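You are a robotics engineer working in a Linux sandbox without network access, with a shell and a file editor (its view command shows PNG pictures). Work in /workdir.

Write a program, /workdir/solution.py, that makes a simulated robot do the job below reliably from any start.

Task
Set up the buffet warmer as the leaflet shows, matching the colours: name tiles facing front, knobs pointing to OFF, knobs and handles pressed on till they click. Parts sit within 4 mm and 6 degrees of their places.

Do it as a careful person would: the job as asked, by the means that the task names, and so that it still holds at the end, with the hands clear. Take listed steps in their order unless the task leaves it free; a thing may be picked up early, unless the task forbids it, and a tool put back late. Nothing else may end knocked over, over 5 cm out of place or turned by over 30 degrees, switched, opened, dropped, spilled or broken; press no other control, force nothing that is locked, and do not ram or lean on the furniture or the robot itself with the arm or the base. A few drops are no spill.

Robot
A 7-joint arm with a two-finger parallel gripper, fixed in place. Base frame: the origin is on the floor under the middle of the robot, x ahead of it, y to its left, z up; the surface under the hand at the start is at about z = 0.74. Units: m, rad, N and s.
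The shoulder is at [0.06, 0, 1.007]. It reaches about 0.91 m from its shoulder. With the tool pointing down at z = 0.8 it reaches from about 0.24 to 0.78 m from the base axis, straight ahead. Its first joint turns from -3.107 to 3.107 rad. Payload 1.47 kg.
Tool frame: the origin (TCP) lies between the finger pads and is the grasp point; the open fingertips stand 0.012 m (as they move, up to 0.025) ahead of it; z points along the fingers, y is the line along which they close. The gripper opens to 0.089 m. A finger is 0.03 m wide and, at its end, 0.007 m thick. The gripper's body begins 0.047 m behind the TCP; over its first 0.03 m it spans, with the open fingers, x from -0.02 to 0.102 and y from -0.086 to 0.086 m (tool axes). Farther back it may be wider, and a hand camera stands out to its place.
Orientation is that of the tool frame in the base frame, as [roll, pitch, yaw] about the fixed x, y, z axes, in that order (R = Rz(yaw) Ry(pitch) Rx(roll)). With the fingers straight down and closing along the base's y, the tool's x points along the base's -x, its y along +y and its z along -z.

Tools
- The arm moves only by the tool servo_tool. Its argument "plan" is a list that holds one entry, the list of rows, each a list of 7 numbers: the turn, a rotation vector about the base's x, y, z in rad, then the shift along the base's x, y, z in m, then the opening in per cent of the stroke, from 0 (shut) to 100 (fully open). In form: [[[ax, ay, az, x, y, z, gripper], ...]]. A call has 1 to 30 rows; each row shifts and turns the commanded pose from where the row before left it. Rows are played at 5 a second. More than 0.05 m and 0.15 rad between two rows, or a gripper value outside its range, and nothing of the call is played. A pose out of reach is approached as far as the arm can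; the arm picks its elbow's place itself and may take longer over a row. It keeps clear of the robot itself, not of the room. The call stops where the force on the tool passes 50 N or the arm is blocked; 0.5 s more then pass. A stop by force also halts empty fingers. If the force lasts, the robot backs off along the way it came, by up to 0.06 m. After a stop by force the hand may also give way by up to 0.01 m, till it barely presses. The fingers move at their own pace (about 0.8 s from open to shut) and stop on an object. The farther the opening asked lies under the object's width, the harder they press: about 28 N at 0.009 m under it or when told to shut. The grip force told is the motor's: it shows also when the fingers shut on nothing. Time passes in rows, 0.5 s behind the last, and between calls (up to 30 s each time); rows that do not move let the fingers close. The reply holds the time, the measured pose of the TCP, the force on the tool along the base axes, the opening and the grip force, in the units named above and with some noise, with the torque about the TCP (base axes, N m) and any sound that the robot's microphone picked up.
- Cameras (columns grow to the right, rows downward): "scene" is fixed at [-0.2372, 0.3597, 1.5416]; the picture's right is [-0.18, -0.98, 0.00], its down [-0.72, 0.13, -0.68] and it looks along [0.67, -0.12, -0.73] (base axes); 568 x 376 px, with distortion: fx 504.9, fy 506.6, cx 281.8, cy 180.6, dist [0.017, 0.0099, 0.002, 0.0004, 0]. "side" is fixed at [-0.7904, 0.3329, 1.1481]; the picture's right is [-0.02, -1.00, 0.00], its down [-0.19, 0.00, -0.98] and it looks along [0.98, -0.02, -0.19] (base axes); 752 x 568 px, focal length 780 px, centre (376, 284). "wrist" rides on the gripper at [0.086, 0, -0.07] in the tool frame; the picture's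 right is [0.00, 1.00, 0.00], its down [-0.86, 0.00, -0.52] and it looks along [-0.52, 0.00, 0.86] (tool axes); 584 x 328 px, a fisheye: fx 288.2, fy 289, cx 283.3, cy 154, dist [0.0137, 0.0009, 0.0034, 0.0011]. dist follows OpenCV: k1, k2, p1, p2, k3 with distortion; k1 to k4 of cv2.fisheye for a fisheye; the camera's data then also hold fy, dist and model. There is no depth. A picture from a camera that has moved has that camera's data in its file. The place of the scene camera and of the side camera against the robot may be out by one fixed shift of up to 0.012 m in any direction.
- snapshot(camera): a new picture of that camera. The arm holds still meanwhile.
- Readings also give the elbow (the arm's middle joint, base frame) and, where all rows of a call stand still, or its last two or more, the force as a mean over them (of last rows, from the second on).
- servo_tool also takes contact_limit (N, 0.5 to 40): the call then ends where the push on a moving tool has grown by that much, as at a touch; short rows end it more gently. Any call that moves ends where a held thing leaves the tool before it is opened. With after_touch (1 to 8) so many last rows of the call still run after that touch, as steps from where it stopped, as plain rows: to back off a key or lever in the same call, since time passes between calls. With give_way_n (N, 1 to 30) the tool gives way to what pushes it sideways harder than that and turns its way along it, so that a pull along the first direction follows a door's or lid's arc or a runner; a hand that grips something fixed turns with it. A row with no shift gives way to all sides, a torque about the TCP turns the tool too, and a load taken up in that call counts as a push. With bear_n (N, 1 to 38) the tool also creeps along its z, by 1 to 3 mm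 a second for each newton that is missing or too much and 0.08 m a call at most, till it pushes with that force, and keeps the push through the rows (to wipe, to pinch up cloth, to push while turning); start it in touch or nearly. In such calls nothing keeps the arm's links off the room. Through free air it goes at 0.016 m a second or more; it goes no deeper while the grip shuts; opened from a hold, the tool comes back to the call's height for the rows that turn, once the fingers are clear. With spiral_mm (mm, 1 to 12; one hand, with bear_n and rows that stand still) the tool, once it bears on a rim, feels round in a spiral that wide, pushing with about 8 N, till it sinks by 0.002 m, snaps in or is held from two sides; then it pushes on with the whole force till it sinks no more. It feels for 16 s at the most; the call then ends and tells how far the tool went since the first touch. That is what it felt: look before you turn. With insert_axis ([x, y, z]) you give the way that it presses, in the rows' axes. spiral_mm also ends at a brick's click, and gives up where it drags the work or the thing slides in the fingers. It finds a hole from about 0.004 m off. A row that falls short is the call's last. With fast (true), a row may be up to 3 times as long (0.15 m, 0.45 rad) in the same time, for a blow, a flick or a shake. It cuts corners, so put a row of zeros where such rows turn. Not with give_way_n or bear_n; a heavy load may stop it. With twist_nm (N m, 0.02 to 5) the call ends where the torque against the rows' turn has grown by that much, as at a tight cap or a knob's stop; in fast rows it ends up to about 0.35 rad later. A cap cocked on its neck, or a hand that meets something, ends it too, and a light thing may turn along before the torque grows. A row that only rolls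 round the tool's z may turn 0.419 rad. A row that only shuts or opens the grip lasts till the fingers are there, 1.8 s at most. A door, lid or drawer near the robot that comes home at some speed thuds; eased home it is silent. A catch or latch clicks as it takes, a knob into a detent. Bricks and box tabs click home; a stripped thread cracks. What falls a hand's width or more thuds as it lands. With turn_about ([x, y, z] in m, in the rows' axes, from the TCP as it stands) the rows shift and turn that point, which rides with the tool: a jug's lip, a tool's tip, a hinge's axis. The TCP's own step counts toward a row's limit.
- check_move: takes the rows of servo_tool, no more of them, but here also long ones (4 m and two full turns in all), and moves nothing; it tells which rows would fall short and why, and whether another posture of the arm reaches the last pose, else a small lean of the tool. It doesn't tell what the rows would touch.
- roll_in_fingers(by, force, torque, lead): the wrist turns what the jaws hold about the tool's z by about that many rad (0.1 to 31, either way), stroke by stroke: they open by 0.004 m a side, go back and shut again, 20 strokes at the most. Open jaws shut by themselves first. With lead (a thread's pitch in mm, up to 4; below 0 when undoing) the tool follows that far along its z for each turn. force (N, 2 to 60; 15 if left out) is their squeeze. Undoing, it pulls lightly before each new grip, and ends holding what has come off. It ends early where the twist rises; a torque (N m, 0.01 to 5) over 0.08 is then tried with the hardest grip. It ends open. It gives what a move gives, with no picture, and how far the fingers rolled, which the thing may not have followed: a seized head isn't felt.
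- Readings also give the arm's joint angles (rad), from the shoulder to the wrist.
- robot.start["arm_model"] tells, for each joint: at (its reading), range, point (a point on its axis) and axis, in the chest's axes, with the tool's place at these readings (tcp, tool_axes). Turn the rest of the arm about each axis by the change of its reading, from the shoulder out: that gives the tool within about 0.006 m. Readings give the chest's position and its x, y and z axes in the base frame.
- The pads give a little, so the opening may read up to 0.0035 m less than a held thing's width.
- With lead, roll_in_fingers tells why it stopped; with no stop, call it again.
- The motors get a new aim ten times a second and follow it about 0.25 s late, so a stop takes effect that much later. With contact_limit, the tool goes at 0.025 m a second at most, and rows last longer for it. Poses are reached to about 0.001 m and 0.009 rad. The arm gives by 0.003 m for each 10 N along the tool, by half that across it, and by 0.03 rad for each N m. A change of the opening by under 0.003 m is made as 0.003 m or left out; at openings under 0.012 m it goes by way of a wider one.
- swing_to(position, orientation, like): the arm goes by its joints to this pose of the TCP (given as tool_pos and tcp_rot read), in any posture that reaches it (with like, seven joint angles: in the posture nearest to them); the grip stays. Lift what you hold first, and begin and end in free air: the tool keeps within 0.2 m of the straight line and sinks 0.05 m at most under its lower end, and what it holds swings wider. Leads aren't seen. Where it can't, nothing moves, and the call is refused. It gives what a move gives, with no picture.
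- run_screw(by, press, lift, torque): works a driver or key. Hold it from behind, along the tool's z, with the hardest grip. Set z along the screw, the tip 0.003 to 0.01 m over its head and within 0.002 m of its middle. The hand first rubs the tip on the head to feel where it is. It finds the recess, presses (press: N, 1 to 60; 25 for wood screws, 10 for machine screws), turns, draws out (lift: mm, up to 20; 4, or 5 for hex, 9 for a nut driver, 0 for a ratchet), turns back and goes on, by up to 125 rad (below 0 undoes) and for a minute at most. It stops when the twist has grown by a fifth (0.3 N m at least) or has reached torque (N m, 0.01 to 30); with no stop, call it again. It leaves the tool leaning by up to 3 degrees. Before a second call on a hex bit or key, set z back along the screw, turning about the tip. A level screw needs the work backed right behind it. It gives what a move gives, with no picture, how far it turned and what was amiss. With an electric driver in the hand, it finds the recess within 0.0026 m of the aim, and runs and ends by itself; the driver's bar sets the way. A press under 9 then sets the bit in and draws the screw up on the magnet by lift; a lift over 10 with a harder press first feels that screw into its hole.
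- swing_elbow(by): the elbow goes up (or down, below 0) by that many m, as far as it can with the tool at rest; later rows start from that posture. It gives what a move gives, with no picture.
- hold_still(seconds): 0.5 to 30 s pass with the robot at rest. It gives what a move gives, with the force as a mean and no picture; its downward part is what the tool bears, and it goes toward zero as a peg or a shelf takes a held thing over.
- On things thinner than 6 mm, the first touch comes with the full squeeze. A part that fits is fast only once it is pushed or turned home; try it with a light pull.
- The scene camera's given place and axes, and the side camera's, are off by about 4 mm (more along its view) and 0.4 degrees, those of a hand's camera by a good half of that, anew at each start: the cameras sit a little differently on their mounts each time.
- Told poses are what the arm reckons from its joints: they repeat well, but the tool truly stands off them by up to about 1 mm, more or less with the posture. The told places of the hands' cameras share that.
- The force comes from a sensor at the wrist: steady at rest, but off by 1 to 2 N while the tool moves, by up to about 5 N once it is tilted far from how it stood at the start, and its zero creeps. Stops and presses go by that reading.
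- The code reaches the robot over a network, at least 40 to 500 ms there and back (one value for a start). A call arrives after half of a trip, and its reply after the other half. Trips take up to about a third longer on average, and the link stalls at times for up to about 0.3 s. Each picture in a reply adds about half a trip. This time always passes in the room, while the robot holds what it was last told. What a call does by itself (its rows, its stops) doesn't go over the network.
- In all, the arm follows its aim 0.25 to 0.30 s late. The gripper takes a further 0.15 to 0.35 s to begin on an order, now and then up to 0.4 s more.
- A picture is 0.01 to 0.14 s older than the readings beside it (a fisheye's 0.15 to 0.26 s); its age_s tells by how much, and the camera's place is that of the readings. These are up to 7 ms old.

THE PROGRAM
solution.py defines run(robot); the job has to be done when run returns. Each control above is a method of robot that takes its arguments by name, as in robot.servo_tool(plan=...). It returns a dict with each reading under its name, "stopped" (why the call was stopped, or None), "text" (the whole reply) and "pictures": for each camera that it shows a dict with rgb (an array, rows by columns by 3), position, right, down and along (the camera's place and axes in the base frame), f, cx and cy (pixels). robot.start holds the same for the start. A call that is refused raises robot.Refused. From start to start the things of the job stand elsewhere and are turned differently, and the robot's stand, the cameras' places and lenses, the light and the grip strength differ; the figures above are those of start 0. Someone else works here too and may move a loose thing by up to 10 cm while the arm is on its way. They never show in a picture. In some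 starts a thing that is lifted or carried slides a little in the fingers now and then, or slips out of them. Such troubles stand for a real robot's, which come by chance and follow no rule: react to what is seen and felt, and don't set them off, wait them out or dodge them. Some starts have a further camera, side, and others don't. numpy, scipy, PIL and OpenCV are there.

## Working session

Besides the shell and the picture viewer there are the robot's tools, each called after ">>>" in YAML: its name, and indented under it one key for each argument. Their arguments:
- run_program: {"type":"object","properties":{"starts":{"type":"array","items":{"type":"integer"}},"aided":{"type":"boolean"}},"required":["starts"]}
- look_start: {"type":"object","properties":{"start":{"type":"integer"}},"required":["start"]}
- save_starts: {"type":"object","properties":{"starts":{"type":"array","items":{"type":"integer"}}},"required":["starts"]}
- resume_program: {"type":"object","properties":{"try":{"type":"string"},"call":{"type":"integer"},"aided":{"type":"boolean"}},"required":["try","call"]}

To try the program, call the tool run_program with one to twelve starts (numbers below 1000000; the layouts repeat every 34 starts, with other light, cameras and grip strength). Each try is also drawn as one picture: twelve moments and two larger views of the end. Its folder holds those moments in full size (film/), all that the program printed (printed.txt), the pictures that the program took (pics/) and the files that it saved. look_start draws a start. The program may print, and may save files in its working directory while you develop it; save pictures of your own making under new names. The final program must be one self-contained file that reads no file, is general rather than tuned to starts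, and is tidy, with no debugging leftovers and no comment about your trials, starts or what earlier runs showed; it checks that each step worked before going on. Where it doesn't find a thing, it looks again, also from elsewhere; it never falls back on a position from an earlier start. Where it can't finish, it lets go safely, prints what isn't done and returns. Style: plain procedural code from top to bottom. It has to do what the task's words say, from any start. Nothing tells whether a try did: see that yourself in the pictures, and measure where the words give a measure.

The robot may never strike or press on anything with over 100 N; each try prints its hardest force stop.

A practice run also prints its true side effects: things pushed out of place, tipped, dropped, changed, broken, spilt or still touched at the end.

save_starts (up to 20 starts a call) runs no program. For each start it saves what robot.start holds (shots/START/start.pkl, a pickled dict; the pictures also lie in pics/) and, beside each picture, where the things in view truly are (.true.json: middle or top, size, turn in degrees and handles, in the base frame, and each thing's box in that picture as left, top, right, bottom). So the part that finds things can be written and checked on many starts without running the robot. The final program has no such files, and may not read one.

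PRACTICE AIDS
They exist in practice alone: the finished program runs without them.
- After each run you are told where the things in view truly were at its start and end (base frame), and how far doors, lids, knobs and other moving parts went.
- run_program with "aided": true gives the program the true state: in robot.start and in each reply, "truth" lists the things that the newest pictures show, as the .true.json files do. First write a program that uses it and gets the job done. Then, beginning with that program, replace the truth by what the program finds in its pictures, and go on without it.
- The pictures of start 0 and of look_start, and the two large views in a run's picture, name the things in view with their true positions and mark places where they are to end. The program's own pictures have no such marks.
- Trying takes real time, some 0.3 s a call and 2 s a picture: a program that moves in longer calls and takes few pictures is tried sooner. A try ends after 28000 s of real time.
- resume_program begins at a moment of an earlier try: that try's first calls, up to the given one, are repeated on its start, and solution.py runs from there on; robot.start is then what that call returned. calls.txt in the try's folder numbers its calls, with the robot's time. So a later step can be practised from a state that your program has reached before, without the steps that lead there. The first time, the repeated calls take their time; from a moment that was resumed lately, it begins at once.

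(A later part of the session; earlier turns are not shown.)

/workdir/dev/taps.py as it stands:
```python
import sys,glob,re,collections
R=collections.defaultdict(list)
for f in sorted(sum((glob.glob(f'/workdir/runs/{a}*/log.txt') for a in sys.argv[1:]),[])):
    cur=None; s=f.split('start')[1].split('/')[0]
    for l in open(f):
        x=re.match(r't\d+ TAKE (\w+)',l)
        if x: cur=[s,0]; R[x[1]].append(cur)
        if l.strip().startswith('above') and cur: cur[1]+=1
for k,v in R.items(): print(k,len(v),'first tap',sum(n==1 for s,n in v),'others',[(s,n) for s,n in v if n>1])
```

```bash
cd /workdir && cat src/e_search.py src/f_survey.py; cat dev/hooks.py; cat dev/none.py; cat dev/ed.py
```

```text
# ---------------------------------------------------------------- searching

# The ways in which a part may rest on the table, each with the turns that look different.
STANDING, RACKED, ON_SIDE = np.eye(4), pose((0, 0, 0.012)), pose((0, 0.023, 0.0095), (np.pi / 2, 0, 0))
RESTS = {"handle": [(STANDING, (0, 3.1)), (ON_SIDE, (0, 6.2))], "knob": [(STANDING, (0, 0))],
         "crock": [(STANDING, (0, 0))], "lid": [(STANDING, (0, 0))],
         "tile": [(RACKED, (-1.57, 1.5))], "spoon": [(RACKED, (-1.57, 1.5))]}


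def new_area(centre, half_sizes, views, cell=0.003):
    """A level rectangle about a pose, cut into cells, with the views in which it is searched."""
    x, y = np.meshgrid(*(np.arange(-half, half, cell) for half in half_sizes))
    return SimpleNamespace(pose=centre, cells=np.stack([x, y, 0 * x], -1), cell=cell, views=views, layers={})


def layer(area, height):
    """For each paint, how far the views agree (-1 to 1) that the area's cells have it at a height."""
    key = round(height, 3)
    if key not in area.layers:
        points = carry(area.pose, area.cells + height * UP)
        count, total = 0.3, dict.fromkeys(PAINTS, 0.0)
        for view in area.views:
            pixels = project(view, points)
            shown = sample(view.open, pixels).astype(np.float32)
            count = count + shown
            for paint in PAINTS:
                total[paint] = total[paint] + shown * (2 * sample(view.paint[paint], pixels) - 1)
        area.layers[key] = {paint: total[paint] / count for paint in PAINTS}
    return area.layers[key]


def candidates(kind, colour, area, rest, turns):
    """Poses of a thing that rests in the area, turned by an angle within `turns`, with their scores, best first.

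    A cut through the thing must show its paint just inside its outline, and not just outside.
    """
    radius = np.linalg.norm(carry(rest, look_points(kind))[:, :2], axis=1).max()
    span = np.arange(-int(radius / area.cell) - 4, int(radius / area.cell) + 5) * area.cell
    x, y = np.meshgrid(span, span)
    angles, scores = np.arange(turns[0], turns[1] + 1e-6, 1.5 * area.cell / radius), []
    for angle in angles:
        parts = []
        for paint, heights, _, shapes in LOOKS[kind]:
            tall = [(form, centre, (*half[:2], half[2] + 20 * (half[2] < 1))) for form, centre, half in shapes]
            for height in carry(rest, np.outer(heights, UP) / 1000)[:, 2]:
                cut = np.column_stack([x.ravel(), y.ravel(), np.full(x.size, height)])
                depth = distances(cut, solids([(spin(angle) @ rest, tall)])).min(0).reshape(x.shape)
                inside = (depth < 0.4 * area.cell).astype(np.uint8)
                inner = inside - cv2.erode(inside, np.ones((3, 3)))
                outer = cv2.dilate(inside, np.ones((5, 5))) - inside
                kernel = (inner / inner.sum() - outer / outer.sum()) / 2
                parts.append(cv2.filter2D(layer(area, height)[colour if paint == "own" else paint], -1, kernel,
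                                          borderType=cv2.BORDER_CONSTANT))
        scores.append(np.mean(parts, 0))
    best, which = np.max(scores, 0), np.argmax(scores, 0)
    for _ in range(40):
        row, column = np.unravel_index(best.argmax(), best.shape)
        yield area.pose @ pose(area.cells[row, column], angles[which[row, column]] * UP) @ rest, best[row, column]
        best[np.linalg.norm(area.cells - area.cells[row, column], axis=2) < 7 * area.cell] = -1


def look_points(kind):
    return np.vstack([box_points(centre, half, 1000) for *_, shapes in LOOKS[kind] for _, centre, half in shapes]) / 1000


def overlaps(thing):
    """Whether a part would stand in something that is known to be there."""
    others = [(other.pose, SHAPES[other.kind]) for other in S.things if other is not thing and other.kind != "unseen"]
    middles = np.array([centre for _, centre, _ in SHAPES[thing.kind]]) / 1000
    points = carry(thing.pose, np.vstack([part_points(thing.kind), middles]))
    return distances(points, solids(others)).min() < -0.005 or distances(points[-len(middles):], solids(others)).min() < 0


def find_parts(kind, colour, area, count):
    """Look for up to `count` parts of a kind and colour that are not known yet; they are added to the known things."""
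    found = []
    for rest, turns in RESTS[kind]:
        tried = 0
        for where, score in candidates(kind, colour, area, rest, turns):
            part = new_thing(kind, where, colour)
            part.racked = rest is RACKED
            if overlaps(part) or (colour and colour_of(part, area.views) != colour):
                continue
            found.append((score + fit(part, area.views, (0.005, 0.005, 0, 0, 0, 0.2 * (kind in LONG)), (4, 3, 2)), part))
            tried += 1
            if tried == count + 3:
                break
    parts = []
    for merit, part in sorted(found, key=lambda entry: -entry[0]):
        part.merit = merit
        if len(parts) < count and merit > {"crock": 0.27, "handle": 0.57}.get(kind, 0.65) and not overlaps(part):
            if kind == "knob":
                read_pointer(part, area.views)
            parts.append(part)
            S.things.append(part)
    return parts


def find_fixture(kind, area, rest, turns):
    """The warmer, the table or the leaflet where it shows best in an area, and how well it shows."""
    found = []
    for (where, score), _ in zip(candidates(kind, None, area, rest, turns), range(3)):
        thing = new_thing(kind, where)
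        found.append((score + fit(thing, area.views, (0.02, 0.02, 0, 0, 0, 0.05), (8, 6, 4, 2)), thing))
    return max(found, key=lambda entry: entry[0])[::-1]


# ---------------------------------------------------------------- getting to know the table

PARTS = ([("crock", colour, 1) for colour in COLOURS] + [("lid", None, 3)]
         + [(kind, colour, 1) for kind in ("spoon", "tile") for colour in COLOURS] + [("handle", None, 2), ("knob", None, 3)])


def locate_warmer(views):
    """Find the warmer roughly, in the first pictures or else from above."""
    for attempt in range(6):
        area = pose((0.4, 0, TABLE_HEIGHT)), (0.6, 0.9)
        warmer, merit = max((find_fixture("warmer", new_area(*area, [view], 0.007), np.eye(4), (0, np.pi)) for view in views),
                            key=lambda entry: entry[1])
        if merit > 0.85:
            return warmer
        S.back = spin((0.8, 0, -0.8, 0.4, -0.4, 1.2)[attempt])[:3, 0]
        views = [look(0.4 * S.back + TABLE_HEIGHT * UP, 0.45, lean=0.3), snapshot("scene")]
    raise Failed("the warmer was not found")


def survey(shift=0.0):
    """Pictures of the whole table from above."""
    spots = [(-0.36, -0.02, 0.15), (-0.1, -0.02, 0.15), (0.2, -0.02, 0.2), (0.48, -0.05, 0.45),
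             (0.42, -0.2, 0.1), (0.18, -0.22, 0.3), (0.03, -0.22, -0.25), (-0.12, -0.22, 0.3), (-0.33, -0.2, 0)]
    return [look(carry(S.frame, np.array([x + shift, y, 0])), 0.43, lean) for x, y, lean in spots]


def learn_scene(views):
    """Find the warmer, the table and the leaflet, and calibrate the hand camera. Returns the survey's pictures."""
    unseen = new_thing("unseen", pose((0, 0, TABLE_HEIGHT + 0.1)))
    S.things = [unseen]
    S.warmer = warmer = locate_warmer(views)
    S.frame = warmer.pose @ spin(np.pi * (warmer.pose[:2, 1] @ warmer.pose[:2, 3] < 0))
    S.back = S.frame[:3, 1]
    S.table_top = new_thing("table", S.frame @ pose((0, -0.15, 0)))
    S.things += [warmer, S.table_top]
    views = survey()
    fit(warmer, views, (0.02, 0.02, 0, 0, 0, 0.1), (16, 8, 4))
    fit(warmer, views, (0.005, 0.005, 0, 0, 0, 0.02), (6, 3, 2), calibrate=True)
    table, merit = find_fixture("table", new_area(S.frame @ pose((0.2, -0.1, 0)), (0.85, 0.42), views, 0.006), np.eye(4), (-0.25, 0.25))
    S.table_top.pose = table.pose
    S.back = table.pose[:3, 1]
    S.leaflet, merit = find_fixture("leaflet", new_area(table.pose @ pose((0, -0.04, 0)), (0.65, 0.19), views, 0.006),
                                    pose(turn=(-0.52, 0, 0)), (-0.2, 0.2))
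    S.things.append(S.leaflet)
    unseen.pose = pose((0, 0, TABLE_HEIGHT))
    views += [look(warmer.pose[:3, 3] + 0.076 * UP, 0.3, 0.25, roll) for roll in (1.3, -1.3)]
    if fit(warmer, views, (0.005, 0.005, 0, 0, 0, 0.02), (4, 2, 2), calibrate=True) < 0.5:
        raise Failed("the warmer does not show clearly")
    panel = np.array([(x, y, 0.032) for x in np.linspace(-0.2, 0.2, 21) for y in (-0.11, -0.12)])
    warmer.pose = max((warmer.pose, warmer.pose @ spin(np.pi)), key=lambda T: paint_at("dark", carry(T, panel), views).mean())
    return views


def find_missing(area):
    """Search an area for all parts that are not known. Returns whether all are known now."""
    complete = True
    for kind, colour, count in PARTS:
        count -= len(parts_of(kind, colour))
        if count and len(find_parts(kind, colour, area, count)) < count:
            complete = False
    return complete


def learn_parts(views):
    """Find all loose parts; where some are missing, look again from elsewhere."""
    for shift in (0.09, -0.07, None):
        if find_missing(new_area(S.table_top.pose, (0.63, 0.25), views)) or shift is None:
            break
        views = survey(shift)
    S.things = [thing for thing in S.things if thing.kind != "unseen"]


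def search_again():
    """Look for a lost part: around where it last was, then all over the table."""
    spot, S.lost_at = np.r_[S.lost_at[:2], TABLE_HEIGHT], None
    S.things.append(new_thing("unseen", pose((0, 0, TABLE_HEIGHT))))
    views = [look(spot + aside * S.frame[:3, 0], 0.33, lean) for aside, lean in ((0, 0.1), (-0.07, 0.4), (0.07, -0.2))]
    warmer_top = S.warmer.pose @ pose((0, 0, 0.076))
    found = (find_missing(new_area(frame(spot, UP, S.table_top.pose[:3, 0]), (0.2, 0.2), views))
             or find_missing(new_area(warmer_top, (0.215, 0.062), views)))
    learn_parts(views if found else survey())


def check_warmer():
    """Measure the warmer again, in case it has been shifted; what sits on it goes with it."""
    known = S.warmer.pose
    views = [look(carry(known, np.array([x, 0, 0.076])), 0.33, 0.2) for x in (-0.1, 0.1)]
    if fit(S.warmer, views, (0.01, 0.01, 0, 0, 0, 0.04), (12, 6, 3, 2)) < 0.45:
        found, _ = find_fixture("warmer", new_area(known, (0.35, 0.22), views, 0.006), np.eye(4), (-0.5, 0.5))
        if best_fit(S.warmer, views, (known, found.pose), (0.005, 0.005, 0, 0, 0, 0.02), (6, 3, 2)) < 0.3:
            S.warmer.pose = known
    for part in S.things:
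        if part.place is not None:
            part.pose = S.warmer.pose @ np.linalg.inv(known) @ part.pose


def parts_of(kind, colour):
    return [thing for thing in S.things if (thing.kind, thing.colour) == (kind, colour)]


def begin(robot):
    S.robot, S.opening, S.white, S.mount_error = robot, 100, None, np.eye(4)
    S.things, S.held, S.lost_at, S.clicked = [], None, None, False
    note(robot.start)
    load_arm(robot.start)
    pictures = robot.start["pictures"]
    S.mount = np.linalg.inv(S.tool) @ camera_pose(pictures["wrist"])
    views = [new_view(pictures["wrist"], True), new_view(pictures["scene"], False)]
    S.white = views[0].white
    return views


import pickle,re,os
np.set_printoptions(precision=1,suppress=True,linewidth=190)
_LOG=open('log.txt','w',buffering=1); _N=[0]; _V=[]
def log(*a): print(*a,file=_LOG)
_print=print
def print(*a,**k):
    if 'file' not in k: _print(*a,file=_LOG)
    _print(*a,**k)
def rel(T,F=None):
    X=np.linalg.inv(S.warmer.pose if F is None else F)@T
    return '%s r%s'%(X[:3,3]*1e3,np.degrees(Rotation.from_matrix(X[:3,:3]).as_rotvec()))
_play=play
def play(rows,**o):
    a=S.tool; r=_play(rows,**o); _N[0]+=1
    if o and o.get('contact_limit') not in (3,6,9) and o.get('bear_n') not in(2,) or r['stopped'] and o.get('contact_limit')!=3 or 'heard' in r['text'] or len(rows)==2 and S.opening==0 and not np.any(rows):
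        extra=[l for l in r['text'].split('\n') if not re.match(r'(time_s|tool_pos|tcp_rot|force:|moment|finger_gap|grip_force|joint angles|elbow|chest|joints allow|mean force|stopped in|truth)',l)]
        log('    t%.0f play'%r['time_s'],o,'asked',np.sum(rows,0)[3:]*1e3,'went',(S.tool[:3,3]-a[:3,3])*1e3,'F',S.force,'gap %.1f'%(S.gap*1e3),'|',(r['stopped'] or '')[:60],' '.join(extra)[:260])
    return r
_fit=fit; _QUIET=False; _LAST=[]
def fit(thing,views,*a,**k):
    P=thing.pose; s=_fit(thing,views,*a,**k)
    if _QUIET: _LAST.append(s); return s
    if len(views)<3 and getattr(S,'leaflet',None) is not None:
        F=S.tool if thing is S.held else S.warmer.pose; d,t=difference(P,thing.pose)
        log('    v%d fit %s %.2f'%(len(_V)-1,thing.kind,s),'d',d@F[:3,:3]*1e3,'t',np.degrees(t@F[:3,:3]),'in hand' if thing is S.held else rel(thing.pose))
        if _V: _V[-1].fits.append((thing.kind,thing.colour,P,thing.pose))
    return s
_snapshot=snapshot
def snapshot(camera='wrist'):
    v=_snapshot(camera)
    c=SimpleNamespace(**{k:x for k,x in vars(v).items() if k not in('smooth','paint','lit','open','fingers')})
    c.things=[SimpleNamespace(**vars(t),is_held=t is S.held) for t in S.things]; c.mount_error=S.mount_error; c.fits=[]; c.held=None if S.held is None else (S.held.kind,S.in_hand); _V.append(c)
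    return v
def save_views(): pickle.dump((_V,S.mount),open('views.pkl','wb'))
STOP_EARLY=True
class _Robot:
    def __init__(s,r): s.r=r
    def __getattr__(s,k): return getattr(s.r,k)
    def swing_to(s,**k):
        a=S.joints; q=np.array(k['like'])
        try: r=s.r.swing_to(**k)
        except s.r.Refused as e: log('    swing refused',a,q,np.array(k['position'])*1e3,str(e)[:200]); raise
        if abs(np.array(r['joint angles'])-q).max()>.3: log('    swing ended in',np.array(r['joint angles']),'wanted',q)
        return r
_note=note; _TRUE={}
def note(r):
    S.reply=r; _note(r)
    for t in r.get('truth') or []:
        L=_TRUE.setdefault(t['name'],[]); c=np.array(t['centre'])
        if np.linalg.norm(c-S.tool[:3,3])<.11 and S.gap<.05 and S.opening==0: continue
        if not any(np.linalg.norm(c-x)<.004 for x in L):
            if r['time_s']>70 or L and not any(k in t['name'] for k in('knob','lid')): log('    t%.0f NEWPOS'%r['time_s'],t['name'],c*1e3,'tilt',t['tilt'],'yaw',t['yaw'],'tool',S.tool[:3,3]*1e3,'was',[x*1e3 for x in L[-3:] if np.linalg.norm(c-x)<.15])
            L.append(c)
    return r
def true_of(part,r=None):
    T=(r or S.reply).get('truth') or []
    T=[t for t in T if part.kind==t['name'].split()[-1] and (part.colour is None or part.colour in t['name'])]
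    if not T: return None
    mid=carry(part.pose,np.array([0,-.0225*(part.kind=='warmer'),dict(knob=10,crock=38,lid=23.5,tile=22,spoon=64,warmer=43)[part.kind]/1e3]))
    t=min(T,key=lambda t:np.linalg.norm(t['centre']-mid))
    return t,np.array(t['centre'])-mid,(t['yaw']-np.degrees(heading(part.pose[:,0]))+180)%360-180
def versus(part,tag,F):
    x=true_of(part)
    if x: log('      TRUE %s-est'%tag,x[1]@F[:3,:3]*1e3,'yaw %.1f tilt'%x[2],x[0]['tilt'])
_mih=measure_in_hand
def measure_in_hand(view):
    r=_mih(view); log('      slid',(S.in_hand[:3,3]-S.as_gripped[:3,3])*1e3); play([np.zeros(6)]) if 'truth' in S.reply else 0; versus(S.held,'in hand',S.tool); return r
_take=take
def take(plan,view):
    p=plan.part; log('t%.0f TAKE'%S.reply['time_s'],p.kind,p.colour,'cost %.1f'%plan.cost,'w%.0f'%(plan.grip.width*1e3),'grip z',plan.grip.tool[:3,2],'x',plan.grip.tool[:3,0],'at',rel(p.pose),plan.stations[0].back); _take(plan,view)
_put=put
def put(place):
    p=S.held
    try: _put(place)
    finally:
        if S.held is None and 'truth' in S.reply:
            play([np.zeros(6)]); X=p.pose; p.pose=S.warmer.pose@place; versus(p,'placed',S.warmer.pose); p.pose=X
_td=touch_down
def touch_down(goal):
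    r=_td(goal); log('      above %.1f'%(r*1e3),'F',S.force,'off',difference(goal@np.linalg.inv(S.in_hand),S.tool)[0][:2]*1e3); return r
_lp=learn_parts
def learn_parts(views):
    _lp(views); log('t%.0f known'%S.reply['time_s'],' '.join('%s:%.2f'%(t.kind,getattr(t,'merit',0)) for t in S.things),'mount',rel(S.mount_error,np.eye(4)))
_bf=best_fit
def best_fit(thing,views,starts,*o):
    global _QUIET
    if _QUIET or len(starts)==1: return _bf(thing,views,starts,*o)
    _QUIET=True; s=_bf(thing,views,starts,*o); _QUIET=False; d,t=difference(starts[0],thing.pose); F=S.warmer.pose
    log('    v%d fit %s %.2f'%(len(_V)-1,thing.kind,s),'d',d@F[:3,:3]*1e3,'t',np.degrees(t@F[:3,:3]),rel(thing.pose),np.array(_LAST)*100); _LAST.clear()
    _V[-1].fits.append((thing.kind,thing.colour,starts[0],thing.pose)); return s
_shows=shows
def shows(part,view):
    r=_shows(part,view); log('      shows %.2f'%r); return r
_sits=sits
def sits(part,seat,views):
    global _QUIET
    _QUIET=True; r=_sits(part,seat,views); _QUIET=False; X=part.pose; s=max(_LAST); _LAST.clear(); _V[-1].fits.append((part.kind,part.colour,seat,X))
    m=middle(part); part.pose=seat; w=middle(part); part.pose=X
    log('    v%d SITS'%(len(_V)-1),part.kind,part.colour,r,'%.2f'%s,(m-w)@S.warmer.pose[:3,:3]*1e3,np.degrees(difference(seat,X)[1])@S.warmer.pose[:3,:3])
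    if part.kind=='knob': part.pose=seat; ok=read_pointer(part,views); log('      pointer',ok,'%.1f'%np.degrees(difference(seat,part.pose)[1][2])); part.pose=X
    return r
_run=run
def run(robot):
    try: _run(_Robot(robot))
    finally: save_views()
import re
def sub(f,a,b):
    s=open(f).read(); assert s.count(a)==1,(f,a,s.count(a)); open(f,'w').write(s.replace(a,b))
def block(f,first,nxt,new):
    s=open(f).read(); a=s.index(first); b=s.index(nxt,a+1) if nxt else len(s); open(f,'w').write(s[:a]+new+s[b:])
A,B,C,D,E,F,G,H=['/workdir/src/'+x+'.py' for x in 'a_head b_arm c_cam d_fit e_search f_survey g_plan h_work'.split()]
```

```bash
cd /workdir; ls; ls dev; cat dev/x1.py dev/x2.py
```

```text
dev
mk
pics
runs
shots
solution.py
src
start0
view
bench_hand.py
cal_005_start1.npy
cal_006_start19.npy
cam.py
collect.py
data.py
ed.py
ev.py
fit.py
grid.py
he19.npy
hooks.py
inhand.py
mont.py
mshow.py
none.py
off.py
run_first.py
run_survey.py
seen.py
shape.py
show.py
slides.py
t1.py
t10.py
t11.py
t12.py
t13.py
t14.py
t15.py
t16.py
t17.py
t18.py
t19.py
t2.py
t20.py
t21.py
t22.py
t23.py
t24.py
t25.py
t26.py
t27.py
t28.py
t29.py
t3.py
t30.py
t31.py
t32.py
t33.py
t34.py
t35.py
t36.py
t37.py
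t38.py
t39.py
t4.py
t40.py
t41.py
t42.py
t43.py
t44.py
t45.py
t5.py
t6.py
t7.py
t8.py
t9.py
taps.py
truth.py
x1.py
x2.py
x_base.py

def run(robot):
    S.robot,S.opening,S.white,S.mount_error,S.things,S.held,S.clicked=robot,0,None,np.eye(4),[],None,False
    _note(robot.start); T0=S.tool.copy(); W=spin(np.radians(-42))[:3,:3]
    def say(tag,r):
        t=[t for t in r.get('truth') or [] if t['name']=='red buffet spoon']
        _print(tag,'t%.1f'%r['time_s'],'d',(S.tool[:3,3]-T0[:3,3])@W*1e3,np.degrees(difference(T0,S.tool)[1]),'F',S.force@W,'gap %.1f'%(S.gap*1e3),(r['stopped'] or '')[:25],[( (np.array(x['centre'])-T0[:3,3])@W*1e3,x['tilt'],x['yaw']) for x in t])
    def pl(rows,**o): return _note(robot.servo_tool(plan=[[[*map(float,x),0] for x in rows]],**o))
    say('start',pl([(0,)*6]))
    say('push',pl([(0,0,0,0,0,-.002)]*30,contact_limit=3))
    c=(W@[0.0017,0.0056,0]).tolist()
    for k in (1,1,1,-1,-1,-1,-1,-1,-1,-1):
        say('turn%d'%k,pl([(0,0,k*.035,0,0,0)]*2+[(0,)*6]*2,bear_n=3,insert_axis=[0,0,-1],turn_about=c))
        if S.tool[2,3]<T0[2,3]-.040: break
    say('push',pl([(0,0,0,0,0,-.002)]*30,contact_limit=3))

def run(robot):
    S.robot,S.opening,S.white,S.mount_error,S.things,S.held,S.clicked=robot,0,None,np.eye(4),[],None,False
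    _note(robot.start); T0=S.tool.copy(); W=spin(np.radians(-42))[:3,:3]; C=np.array([.560,.393,.782])
    def say(tag,r):
        t=[t for t in r.get('truth') or [] if 'knob' in t['name'] and np.linalg.norm(t['centre']-C)<.03]
        _print(tag,'t%.1f'%r['time_s'],'d',(S.tool[:3,3]-T0[:3,3])@W*1e3,np.degrees(difference(T0,S.tool)[1]),'F',S.force@W,'M',np.array(r['moment'])*100,'gap %.1f'%(S.gap*1e3),(r['stopped'] or '')[:45],[( (np.array(x['centre'])-C)@W*1e3,x['tilt'],x['yaw']) for x in t],re.findall('heard.*',r['text']))
    def pl(rows,**o): return _note(robot.servo_tool(plan=[[[*map(float,x),0] for x in rows]],**o))
    say('start',pl([(0,)*6]*2))
    c=((C-T0[:3,3])*[1,1,0]).tolist()
    for k in range(5):
        say('turn',pl([(0,0,-.01,0,0,0)]*3+[(0,)*6]*2,turn_about=c,twist_nm=.3))
```

```bash
cd /workdir && for s in 3 6 12 19 17 41 20 30; do echo "== $s"; cat runs/016_start$s/printed.txt | cut -c1-160 | head -20; done; ls runs | tail -20; cat dev/t16.py dev/off.py
```

```text
== 3
a handle: it is not where it was
a handle: it was not found
a handle: it was not found
a handle: it was not found
a handle: it was not found
== 6
a handle: there is no clear way for the arm
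a handle: the hand has no room at its place
a handle: the hand has no room at its place
a handle: there is no clear way for the arm
a handle: the hand has no room at its place
== 12
a handle: it is not where it was
a handle: the fingers did not get hold of it
a handle: it was not found
a handle: it was not found
a handle: it was not found
== 19
a handle: it is not where it was
a handle: it was not found
a handle: it was not found
a handle: it was not found
a handle: it was not found
== 17
a handle: it is not where it was
a handle: it is not where it was
a handle: the fingers did not get hold of it
a handle: it is not where it was
a handle: it is not where it was
== 41
green crock: it is not where it was
green spoon: it does not go into its seat
green spoon: it is not in the fingers
green spoon: it was not found
green spoon: it was not found
green spoon: it was not found
== 20
a knob: the fingers did not get hold of it
red tile: it does not go into its seat
red tile: it does not go into its seat
red tile: it does not go into its seat
red tile: it does not go into its seat
red tile: it does not go into its seat
== 30
a knob: it is not where it was
red spoon: it does not go into its seat
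red spoon: there is no clear way for the arm
red spoon: it is not in the fingers
red spoon: it was not found
red spoon: it was not found
015_start3
015_start30
015_start41
015_start47
015_start6
016_start12
016_start15
016_start17
016_start19
016_start2
016_start20
016_start27
016_start3
016_start30
016_start41
016_start47
016_start6
017_start30
018_start30
019_start20
from data import *
m=lib(); S=m.S
SEAT={k:np.array(v)/1e3 for k,v in m.SEATS.items()}
def scene(i):
    st=start(i); m.note(st); m.load_arm(st); S.held=None
    TT=true_things(m,truth(i)); w=[t for t in TT if t.kind=='warmer'][0]; S.warmer=w
    F=w.pose if w.pose[:3,1]@w.pose[:3,3]>0 else w.pose@m.spin(np.pi)
    R=m.pose(w.pose[:3,3],(0,0,-np.pi/4)); tl=[t for t in TT if t.kind=='tile']
    rev=F is not w.pose
    S.things=TT+[m.new_thing('table',R@m.pose((0,(.17 if rev else .12)-.235,0))),m.new_thing('leaflet',R@m.pose((.45,-.033 if rev else -.07,0),(-.52,0,0)))]
    TT+=[m.new_thing('handle',F@m.pose((x,-.14 if rev else -.175,0))) for x in (.03,.14)]; S.things+=TT[-2:]
    return TT,w
if __name__=='__main__':
  for i in map(int,sys.argv[1:]):
    TT,w=scene(i); t0=time.time(); print(i)
    for kind in ('handle','knob','crock','lid','tile','spoon'):
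        P=[t for t in TT if t.kind==kind]; out=[]
        if P[0].colour: P.sort(key=lambda t:m.COLOURS.index(t.colour))
        for k,t in enumerate(P):
            T=w.pose@(m.pose(((-.2,.2)[k],0,.076),(0,0,np.pi/2)) if kind=='handle' else m.pose(np.array(SEAT[kind])+(.125*(k-1),0,0)))
            try:
                p=m.plan_move(t,m.GRIPS[kind],m.same_poses(kind,T)); X=np.linalg.inv(w.pose)@p.stations[1].tool
                out.append('c%.1f tilt%2.0f cam%4.0f'%(p.cost,np.degrees(np.arccos(-X[2,2])),np.degrees(m.heading(X[:,0]))))
            except AttributeError: out.append('FAIL')
            t.pose=T; t.racked=False
        print('  %-6s'%kind,' | '.join(out))
    print('  %.0fs'%(time.time()-t0))
from show import *
def state(m,run,k,layout=None):
    S=m.S; V=load(m,run); v=V[k]; st=start(int(run.split('start')[1])%34); m.load_arm(st); m.S.clicked=False; m.note(st)
    S.things=v.things; S.held=None; S.mount_error=v.mount_error; S.white=v.white; S.lost_at=None
    for t in S.things:
        if t.kind=='warmer': S.warmer=t
        if t.kind=='table': S.table_top=t; S.back=t.pose[:3,1]
    S.frame=S.warmer.pose; S.tool=v.tool; S.joints=m.postures([v.tool])[0][0]; S.gap=v.gap; return V
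```

```bash
cd /workdir && python dev/taps.py 016 | cut -c1-170 | head -80
```

```text
handle 32 first tap 23 others [('15', 3), ('19', 3), ('2', 4), ('20', 3), ('30', 5), ('41', 3), ('47', 5)]
knob 22 first tap 13 others [('15', 3), ('15', 3), ('2', 9), ('2', 3), ('20', 3), ('20', 3), ('27', 3), ('30', 6)]
crock 22 first tap 21 others []
lid 22 first tap 20 others [('41', 3)]
tile 20 first tap 14 others [('15', 4), ('15', 22), ('20', 191), ('27', 4), ('30', 3), ('41', 3)]
spoon 17 first tap 14 others [('2', 3), ('30', 58), ('41', 58)]
```

```bash
cd /workdir && grep -n "TAKE spoon green" -A32 runs/016_start41/log.txt | cut -c1-200 | head -60; echo; grep -n "TAKE spoon red" -A24 runs/016_start30/log.txt | cut -c1-200 | head -40
```

```text
269:t1048 TAKE spoon green cost 0.9 w34 grip z [-0.   0.5 -0.9] x [-0.   0.9  0.5] at [  56.8 -244.4   12.1] r[ 0.   0.  -7.9] [ 0.2 -0.4 -0.2  2.7  0.6  0.5 -1.1]
270-    v81 fit spoon 0.85 d [-0.  0.  0.] t [0.  0.  0.1] [  56.8 -244.3   12.1] r[ 0.   0.  -7.8]
271-      shows 0.49
272-    t1065 play {} asked [0. 0. 0.] went [0. 0. 0.] F [ 0.1 -0.6 -0.1] gap 33.6 |  
273-    v82 fit spoon 0.47 d [ 0.1 -0.   0.2] t [ 0. -0. -0.] in hand
274-      slid [0.1 0.  1.2]
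275-      TRUE in hand-est [-1.3 -0.4 -1.7] yaw 15.3 tilt 1
276-    v82 fit warmer 0.65 d [-0.   0.1  0. ] t [0. 0. 0.] [-0.  0.  0.] r[ 0.  0. -0.]
277-      above 33.5 F [ 0.4 -0.3  0.5] off [ 0.1 -0.1]
278-      above 33.8 F [ 0.5 -0.4  0.4] off [0.1 0.3]
279-      above 32.3 F [ 1.  -0.4  0.8] off [0.4 0.6]
280-      above 33.7 F [ 0.3 -0.2  0.3] off [-0.  -0.6]
281-      above 33.7 F [ 0.4 -0.2  0.7] off [0.4 0.4]
282-      above 32.4 F [0.4 0.2 0.1] off [0.3 0.3]
283-      above 33.6 F [0.3 0.1 0.1] off [-1.   0.7]
284-      above 33.7 F [0.1 0.  0.1] off [0.8 0.2]
285-      above 33.9 F [ 0.2 -0.1  0. ] off [ 0.  -0.1]
286-      above 33.8 F [0.2 0.  0.5] off [-0.1  0.1]
287-      above 33.8 F [0.2 0.  0.3] off [-0.5 -0.6]
288-      above 33.9 F [-0.1  0.  -0.1] off [-0.1 -0.2]
289-      above 33.6 F [ 0.2 -0.3 -0.1] off [ 0.3 -0.2]
290-      above 33.8 F [ 0.3 -0.3  0.5] off [ 0.4 -0.4]
291-      above 32.4 F [-0.1  0.   0.5] off [ 0. -0.]
292-      above 33.2 F [ 0.2 -0.6 -0.6] off [-0.6 -0.3]
293-      above 33.8 F [0.5 0.1 0.1] off [ 0.4 -0.2]
294-      above 33.9 F [ 0.3 -0.5  0.1] off [-0.5  0.4]
295-      above 33.8 F [0.4 0.  0.2] off [ 0.  -0.6]
296-      above 33.6 F [0.4 0.  0.6] off [0.2 0.4]
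297-      above 33.9 F [0.1 0.  0. ] off [ 0.2 -0.4]
298-      above 34.0 F [ 0.6  0.1 -0.4] off [0.1 0. ]
299-      above 34.0 F [ 0.5  0.2 -0.1] off [-0.2  0.1]
300-      above 34.0 F [0.2 0.2 0.2] off [0.2 0.1]
301-      above 33.9 F [0.5 0.  0.1] off [-0.  0.]

253:t1038 TAKE spoon red cost 3.0 w34 grip z [ 0.   0.5 -0.9] x [-0.  -0.9 -0.5] at [ 104.2 -271.9   12.2] r[ 0.   0.  -4.5] [ 0.  -0.   0.   2.4  0.7  0.5  1.8]
254-    v85 fit spoon 0.83 d [ 0.3 -0.2  0. ] t [0.  0.  1.1] [ 104.4 -272.1   12.2] r[ 0.   0.  -3.5]
255-      shows 0.84
256-    t1059 play {} asked [0. 0. 0.] went [ 0.4 -0.5  0.3] F [0.  0.3 0.4] gap 33.7 |  
257-    v86 fit spoon 0.51 d [-0.2 -0.   0.3] t [ 0.  -0.1  0. ] in hand
258-      slid [-0.2 -0.   0.3]
259-      TRUE in hand-est [-1.4 -1.6 -0.1] yaw -0.1 tilt 0
260-    v86 fit warmer 0.86 d [ 0.  -1.2 -0.1] t [ 0.   0.  -0.1] [ 0. -0.  0.] r[0. 0. 0.]
261-      above 31.7 F [0.2 0.1 1.1] off [0.3 0.3]
262-      above 34.1 F [0.  0.3 0.8] off [ 0.6 -0.1]
263-      above 31.8 F [0.5 0.5 0.7] off [0.3 0.6]
264-      above 33.8 F [0.1 0.  0.7] off [-0.1  0.3]
265-      above 31.7 F [0.6 0.5 0.6] off [ 0.4 -0.5]
266-      above 34.0 F [0.2 0.4 0.7] off [ 0.1 -0.3]
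267-      above 34.1 F [0.  0.4 0.9] off [ 0.4 -0.1]
268-      above 33.9 F [0.1 0.4 0.8] off [ 0.1 -0.4]
269-      above 33.9 F [0.2 0.4 0.9] off [ 0.2 -0.1]
270-      above 33.8 F [0.1 0.3 1. ] off [-0.1 -0.5]
271-      above 31.6 F [0.7 0.3 0.9] off [-0.4  0. ]
272-      above 33.8 F [-0.1  0.3  0.7] off [0.2 0.3]
273-      above 34.2 F [0.1 0.3 0.8] off [0.1 0.6]
274-      above 34.3 F [0.  0.3 0.9] off [ 0.7 -0.5]
275-      above 34.1 F [0.1 0.4 0.8] off [-0.3  0. ]
276-      above 34.3 F [0.3 0.3 0.9] off [0.2 0.2]
277-      above 34.2 F [0.3 0.4 1. ] off [-0.2  0. ]
```

```bash
cd /workdir && grep -n "TAKE tile red" -A22 runs/016_start20/log.txt | cut -c1-200 | head -40; for s in 15 27 2 47 41 30 20; do grep -A12 "TAKE spoon" runs/016_start$s/log.txt | grep -E "TAKE|TRUE|gap|above" | cut -c1-190 | head -24; done | head -90
```

```text
210:t928 TAKE tile red cost 1.1 w6 grip z [ 0.3  0.  -0.9] x [-0.9  0.  -0.3] at [-202.1 -245.1   11.9] r[ 0.   0.  -3.2] [ 1.3  0.3 -0.   1.9 -0.3  1.1 -0.9]
211-    v65 fit tile 0.88 d [0.1 0.7 0. ] t [ 0.   0.  -0.6] [-202.1 -244.4   11.9] r[ 0.   0.  -3.8]
212-      shows 0.58
213-    t948 play {} asked [0. 0. 0.] went [-0.1  0.1  0.1] F [ 0.8 -0.3  0.4] gap 6.0 |  
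214-    v66 fit tile 0.51 d [-0.1 -0.  -0.1] t [ 0. -0.  0.] in hand
215-      slid [-0.1 -0.  20.9]
216-      TRUE in hand-est [  0.6  -0.5 -21.9] yaw -0.1 tilt 1
217-    v66 fit warmer 0.51 d [-0.9  0.2 -0.1] t [ 0.  0. -0.] [0. 0. 0.] r[0. 0. 0.]
218-      above -8.3 F [ 0.6 -0.3  1.2] off [-0. -0.]
219-      above -8.2 F [ 1.  -0.5  1.2] off [0.8 0.9]
220-      above -8.4 F [ 0.6 -0.2  1.5] off [0.3 0.1]
221-      above -8.2 F [ 0.7 -0.3  1. ] off [ 0.1 -0.2]
222-      above -8.4 F [ 1.  -0.6  1.2] off [0.5 0.1]
223-      above -8.4 F [ 0.8 -0.5  1.3] off [0.3 0.4]
224-      above -8.4 F [ 1.  -0.5  1.2] off [0.3 0.1]
225-      above -8.3 F [ 0.8 -0.5  1.3] off [-0.5  0.1]
226-      above -8.2 F [ 0.5 -0.5  1.1] off [ 0.4 -0.1]
227-      above -8.3 F [ 0.7 -0.1  1. ] off [-0.4 -0.2]
228-      above -8.4 F [ 0.6 -0.2  0.9] off [0.5 0.6]
229-      above -8.3 F [ 1.  -0.2  0.6] off [0.1 0.4]
230-      above -8.4 F [ 0.9 -0.3  1.3] off [-0.3  0.4]
231-      above -8.1 F [ 0.6 -0.6  1.3] off [0.5 0.2]
232-      above -8.1 F [ 0.2 -0.4  1.2] off [-0.2  0.8]
t1047 TAKE spoon yellow cost 3.0 w34 grip z [-0.   0.5 -0.9] x [-0.   0.9  0.5] at [ 166.6 -273.8   12.2] r[ 0.   0.  -2.9] [-0.1 -0.6 -0.1  2.8  0.6  0.6 -1.3]
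    t1064 play {} asked [0. 0. 0.] went [-0.1  0.   0.1] F [0.7 0.1 2.1] gap 33.7 |  
      TRUE in hand-est [0.6 0.  0.3] yaw 0.3 tilt 1
      above 0.7 F [1.1 0.1 2.4] off [ 0.1 -0. ]
    t1091 play {'bear_n': 5, 'insert_axis': [0, 0, -1]} asked [0. 0. 0.] went [0.2 0.2 0. ] F [ 0.6 -0.4  4.5] gap 33.7 |  
      TRUE placed-est [-0.6  0.1  0.2] yaw -0.5 tilt 0
t1105 TAKE spoon red cost 3.7 w34 grip z [ 0.  0. -1.] x [-0. -1. -0.] at [ 106.7 -270.6   12.2] r[ 0.   0.  -3.4] [ 0.  -0.4  0.2  2.5  0.1  1.   2.6]
    t1128 play {} asked [0. 0. 0.] went [0.1 0.  0.1] F [ 0.6 -0.5  1.9] gap 33.7 |  
      TRUE in hand-est [-0.4 -0.4 -0.1] yaw 0.6 tilt 1
      above 0.8 F [ 0.4 -0.1  2.3] off [0. 1.]
    t1154 play {'bear_n': 5, 'insert_axis': [0, 0, -1]} asked [0. 0. 0.] went [ 0.3 -0.4 -0.1] F [ 0.  -0.4  5.1] gap 33.7 |  
      TRUE placed-est [1.1 1.1 0.2] yaw -0.5 tilt 0
t1171 TAKE spoon green cost 2.1 w34 grip z [ 0.  0. -1.] x [-0. -1. -0.] at [  47.1 -267.2   12.2] r[ 0.   0.  -4.2] [ 0.  -0.5  0.3  2.6  0.2  1.   2.7]
    t1194 play {} asked [0. 0. 0.] went [0.  0.  0.1] F [ 0.9 -0.5  2.1] gap 33.3 |  
      TRUE in hand-est [ 0.1  0.1 -0.7] yaw 0.7 tilt 1
      above 0.3 F [ 0.9 -0.5  2.4] off [0.3 0.3]
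    t1222 play {'bear_n': 5, 'insert_axis': [0, 0, -1]} asked [0. 0. 0.] went [0.1 0.2 0. ] F [ 0.4 -0.9  4.7] gap 33.3 |  
      TRUE placed-est [0.5 1.3 0.2] yaw 0.5 tilt 0
t974 TAKE spoon yellow cost 3.2 w34 grip z [ 0.   0.2 -1. ] x [-0.  -1.  -0.2] at [ 231.4 -283.8   11.9] r[0.  0.  1.3] [ 0.1 -0.5 -0.   2.7  0.1  0.9  2.3]
    t998 play {} asked [0. 0. 0.] went [0.  0.  0.1] F [0.3 0.2 0.5] gap 33.6 |  
      TRUE in hand-est [-1.4 -0.1  0.4] yaw 0.1 tilt 0
      above 0.6 F [ 0.5 -0.1  1. ] off [-0.1  0.5]
    t1029 play {'bear_n': 5, 'insert_axis': [0, 0, -1]} asked [0. 0. 0.] went [ 0.2  0.3 -0.1] F [-0.1 -1.1  4.6] gap 33.6 |  
      TRUE placed-est [-0.4  0.6 -0.1] yaw -0.8 tilt 0
t1044 TAKE spoon red cost 3.9 w34 grip z [ 0.  0. -1.] x [-0. -1. -0.] at [ 172.2 -284.5   11.9] r[0.  0.  0.6] [ 0.1 -0.5  0.2  2.6  0.1  1.   2.6]
    t1068 play {} asked [0. 0. 0.] went [ 0.  -0.1  0.1] F [0.4 0.1 0.7] gap 33.6 |  
      TRUE in hand-est [0.1 0.8 0.7] yaw -0.4 tilt 0
      above 1.1 F [0.5 0.4 0.9] off [0.5 0.8]
    t1101 play {'bear_n': 5, 'insert_axis': [0, 0, -1]} asked [0. 0. 0.] went [ 0.4  0.3 -0.1] F [0.1 0.  4.7] gap 33.6 |  
      TRUE placed-est [-0.7  0.9 -0.1] yaw 0.2 tilt 0
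t1116 TAKE spoon green cost 2.9 w34 grip z [ 0.  0. -1.] x [-0. -1. -0.] at [ 111.8 -285.6   11.9] r[0.  0.  1.2] [ 0.1 -0.6  0.3  2.7  0.2  1.1  2.6]
    t1140 play {} asked [0. 0. 0.] went [0.5 0.1 0.1] F [0.5 0.3 0.4] gap 33.6 |  
      TRUE in hand-est [-1.2 -0.3  0.4] yaw -0.9 tilt 0
      above 1.3 F [0.5 0.2 0.8] off [0.1 0.4]
    t1168 play {'bear_n': 5, 'insert_axis': [0, 0, -1]} asked [0. 0. 0.] went [0.2 0.3 0. ] F [ 0.3 -0.1  4.1] gap 33.6 |  
      TRUE placed-est [ 0.8  0.6 -0.1] yaw -0.8 tilt 0
t1085 TAKE spoon yellow cost 1.8 w34 grip z [ 0.   0.2 -1. ] x [-0.  -1.  -0.2] at [-179.5  220.4   12.4] r[  -0.    -0.  -177.7] [-0.  -0.2 -0.   2.4  0.2  0.8  2.2]
    t1110 play {} asked [0. 0. 0.] went [-0.1 -0.4  0.4] F [-0.2  0.   0.1] gap 33.5 |  
      TRUE in hand-est [ 0.2  0.3 -0.8] yaw -0.1 tilt 1
      above -0.8 F [-1.1  0.9  0.3] off [-0.3  0.1]
    t1138 play {'bear_n': 5, 'insert_axis': [0, 0, -1]} asked [0. 0. 0.] went [0.9 0.8 0. ] F [-2.1  1.1  5. ] gap 33.5 |  
      TRUE placed-est [-0.   0.9  0.4] yaw -0.4 tilt 0
t1152 TAKE spoon red cost 1.9 w34 grip z [ 0.   0.2 -1. ] x [-0.  -1.  -0.2] at [-119.   222.4   12.4] r[  -0.    -0.  -178.2] [ 0.1 -0.4 -0.   2.6  0.1  0.8  2.3]
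    t1176 play {} asked [0. 0. 0.] went [0.1 0.  0.1] F [-0.4  0.   0.3] gap 33.5 |  
      TRUE in hand-est [-0.5 -0.8 -1.4] yaw -0.3 tilt 0
      above -0.7 F [-0.6 -0.1  0.2] off [ 0.2 -0.1]
    t1204 play {'bear_n': 5, 'insert_axis': [0, 0, -1]} asked [0. 0. 0.] went [ 0.3  0.3 -0.1] F [-0.2  0.5  3.2] gap 33.5 |  
      TRUE placed-est [0.2 1.5 0.5] yaw -0.4 tilt 0
t1218 TAKE spoon green cost 0.5 w34 grip z [ 0.  0. -1.] x [-0. -1. -0.] at [-59.1 224.3  12.5] r[  -0.    -0.  -178.7] [ 0.2 -0.4  0.1  2.5  0.1  1.   2.6]
    t1243 play {} asked [0. 0. 0.] went [0.1 0.  0.1] F [-0.6  0.2  0.4] gap 33.5 |  
      TRUE in hand-est [ 0.7 -0.7 -1.9] yaw -0.2 tilt 0
      above 33.7 F [-0.5  0.   0.4] off [0.3 0.9]
      above 33.9 F [-0.2  0.1  0.4] off [0.8 0.6]
      above -1.3 F [-0.3  0.2  0.6] off [0.2 0.1]
    t1283 play {'bear_n': 5, 'insert_axis': [0, 0, -1]} asked [0. 0. 0.] went [ 0.2  0.8 -0.1] F [-1.1 -0.4  5. ] gap 33.5 |  
t1006 TAKE spoon yellow cost 2.9 w34 grip z [-0.   0.6 -0.8] x [-0.   0.8  0.6] at [ 216.9 -286.8   12.1] r[ 0.   0.  -6.1] [-0.3  0.1  0.1  2.2  1.1  0.6 -1.7]
    t1022 play {} asked [0. 0. 0.] went [ 0.  -0.6 -0.1] F [ 0.2  0.5 -0.1] gap 33.6 |  
      TRUE in hand-est [-0.4  0.3  0.8] yaw -0.3 tilt 0
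      above 0.6 F [0.3 0.8 0.6] off [0.1 0.1]
    t1051 play {'bear_n': 5, 'insert_axis': [0, 0, -1]} asked [0. 0. 0.] went [0.5 0.4 0. ] F [0.1 0.5 5.1] gap 33.6 |  
      TRUE placed-est [ 0.4 -0.3  0.1] yaw -0.2 tilt 0
t1066 TAKE spoon red cost 2.8 w34 grip z [ 0.   0.5 -0.9] x [-0.  -0.9 -0.5] at [ 157.1 -280.    12.1] r[ 0.   0.  -6.2] [-0.1  0.   0.   2.3  0.7  0.5  1.9]
    t1089 play {} asked [0. 0. 0.] went [ 0.1 -0.2  0. ] F [ 0.2  0.7 -0.2] gap 33.6 |  
      TRUE in hand-est [ 0.1 -0.   0.3] yaw -0.4 tilt 0
      above 1.3 F [0.2 0.8 0.4] off [0.5 0.4]
    t1117 play {'bear_n': 5, 'insert_axis': [0, 0, -1]} asked [0. 0. 0.] went [ 0.7  0.4 -0.2] F [-1.   0.9  5.4] gap 33.6 |  
      TRUE placed-est [ 1.3 -0.   0.1] yaw -0.2 tilt 0
t1135 TAKE spoon green cost 1.8 w34 grip z [-0.   0.6 -0.8] x [-0.   0.8  0.6] at [  97.7 -273.3   12.1] r[ 0.   0.  -6.6] [ 0.1 -0.1 -0.   2.5  1.2  0.4 -1.7]
    t1151 play {} asked [0. 0. 0.] went [0.  0.  0.2] F [0.2 0.5 0. ] gap 33.6 |  
      TRUE in hand-est [-0.7  0.2 -0. ] yaw 0.1 tilt 0
      above 1.0 F [0.4 0.7 0.4] off [0.6 0.4]
    t1180 play {'bear_n': 5, 'insert_axis': [0, 0, -1]} asked [0. 0. 0.] went [ 0.5  0.  -0.1] F [-0.7  1.   5.4] gap 33.6 |  
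      TRUE placed-est [ 1.5 -0.5  0.1] yaw -0.2 tilt 0
t938 TAKE spoon yellow cost 1.7 w34 grip z [-0.   0.3 -0.9] x [-0.   0.9  0.3] at [ 175.7 -260.6   12.1] r[ 0.   0.  -7.5] [-0.2  0.   0.   2.2  0.4  0.7 -1.1]
    t953 play {} asked [0. 0. 0.] went [-0.1  0.3  0.1] F [ 0.4 -0.4  0.1] gap 33.6 |  
      TRUE in hand-est [1.1 0.6 0.2] yaw -0.6 tilt 0
      above 0.0 F [0.  0.  0.4] off [-0.3  0.5]
    t980 play {'bear_n': 5, 'insert_axis': [0, 0, -1]} asked [0. 0. 0.] went [0.3 0.1 0. ] F [0.  0.3 4.3] gap 33.6 |  
      TRUE placed-est [0.  0.7 0.1] yaw -0.8 tilt 0
t994 TAKE spoon red cost 2.1 w34 grip z [-0.   0.3 -0.9] x [-0.   0.9  0.3] at [ 116.3 -251.9   12.1] r[ 0.   0.  -7.4] [-0.1 -0.1 -0.   2.4  0.4  0.7 -1. ]
    t1008 play {} asked [0. 0. 0.] went [ 0.4 -0.6 -0.1] F [ 0.4 -0.2 -0.1] gap 33.6 |  
      TRUE in hand-est [0.1 0.9 0.5] yaw -1.4 tilt 1
      above 0.3 F [ 0.6 -0.2 -0.2] off [ 0.5 -0.1]
    t1035 play {'bear_n': 5, 'insert_axis': [0, 0, -1]} asked [0. 0. 0.] went [0.  0.2 0. ] F [ 0.1 -0.7  4.9] gap 33.6 |  
      TRUE placed-est [ 0.2 -0.4  0.1] yaw -1.8 tilt 0
t1048 TAKE spoon green cost 0.9 w34 grip z [-0.   0.5 -0.9] x [-0.   0.9  0.5] at [  56.8 -244.4   12.1] r[ 0.   0.  -7.9] [ 0.2 -0.4 -0.2  2.7  0.6  0.5 -1.1]
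    t1065 play {} asked [0. 0. 0.] went [0. 0. 0.] F [ 0.1 -0.6 -0.1] gap 33.6 |  
      TRUE in hand-est [-1.3 -0.4 -1.7] yaw 15.3 tilt 1
      above 33.5 F [ 0.4 -0.3  0.5] off [ 0.1 -0.1]
      above 33.8 F [ 0.5 -0.4  0.4] off [0.1 0.3]
```

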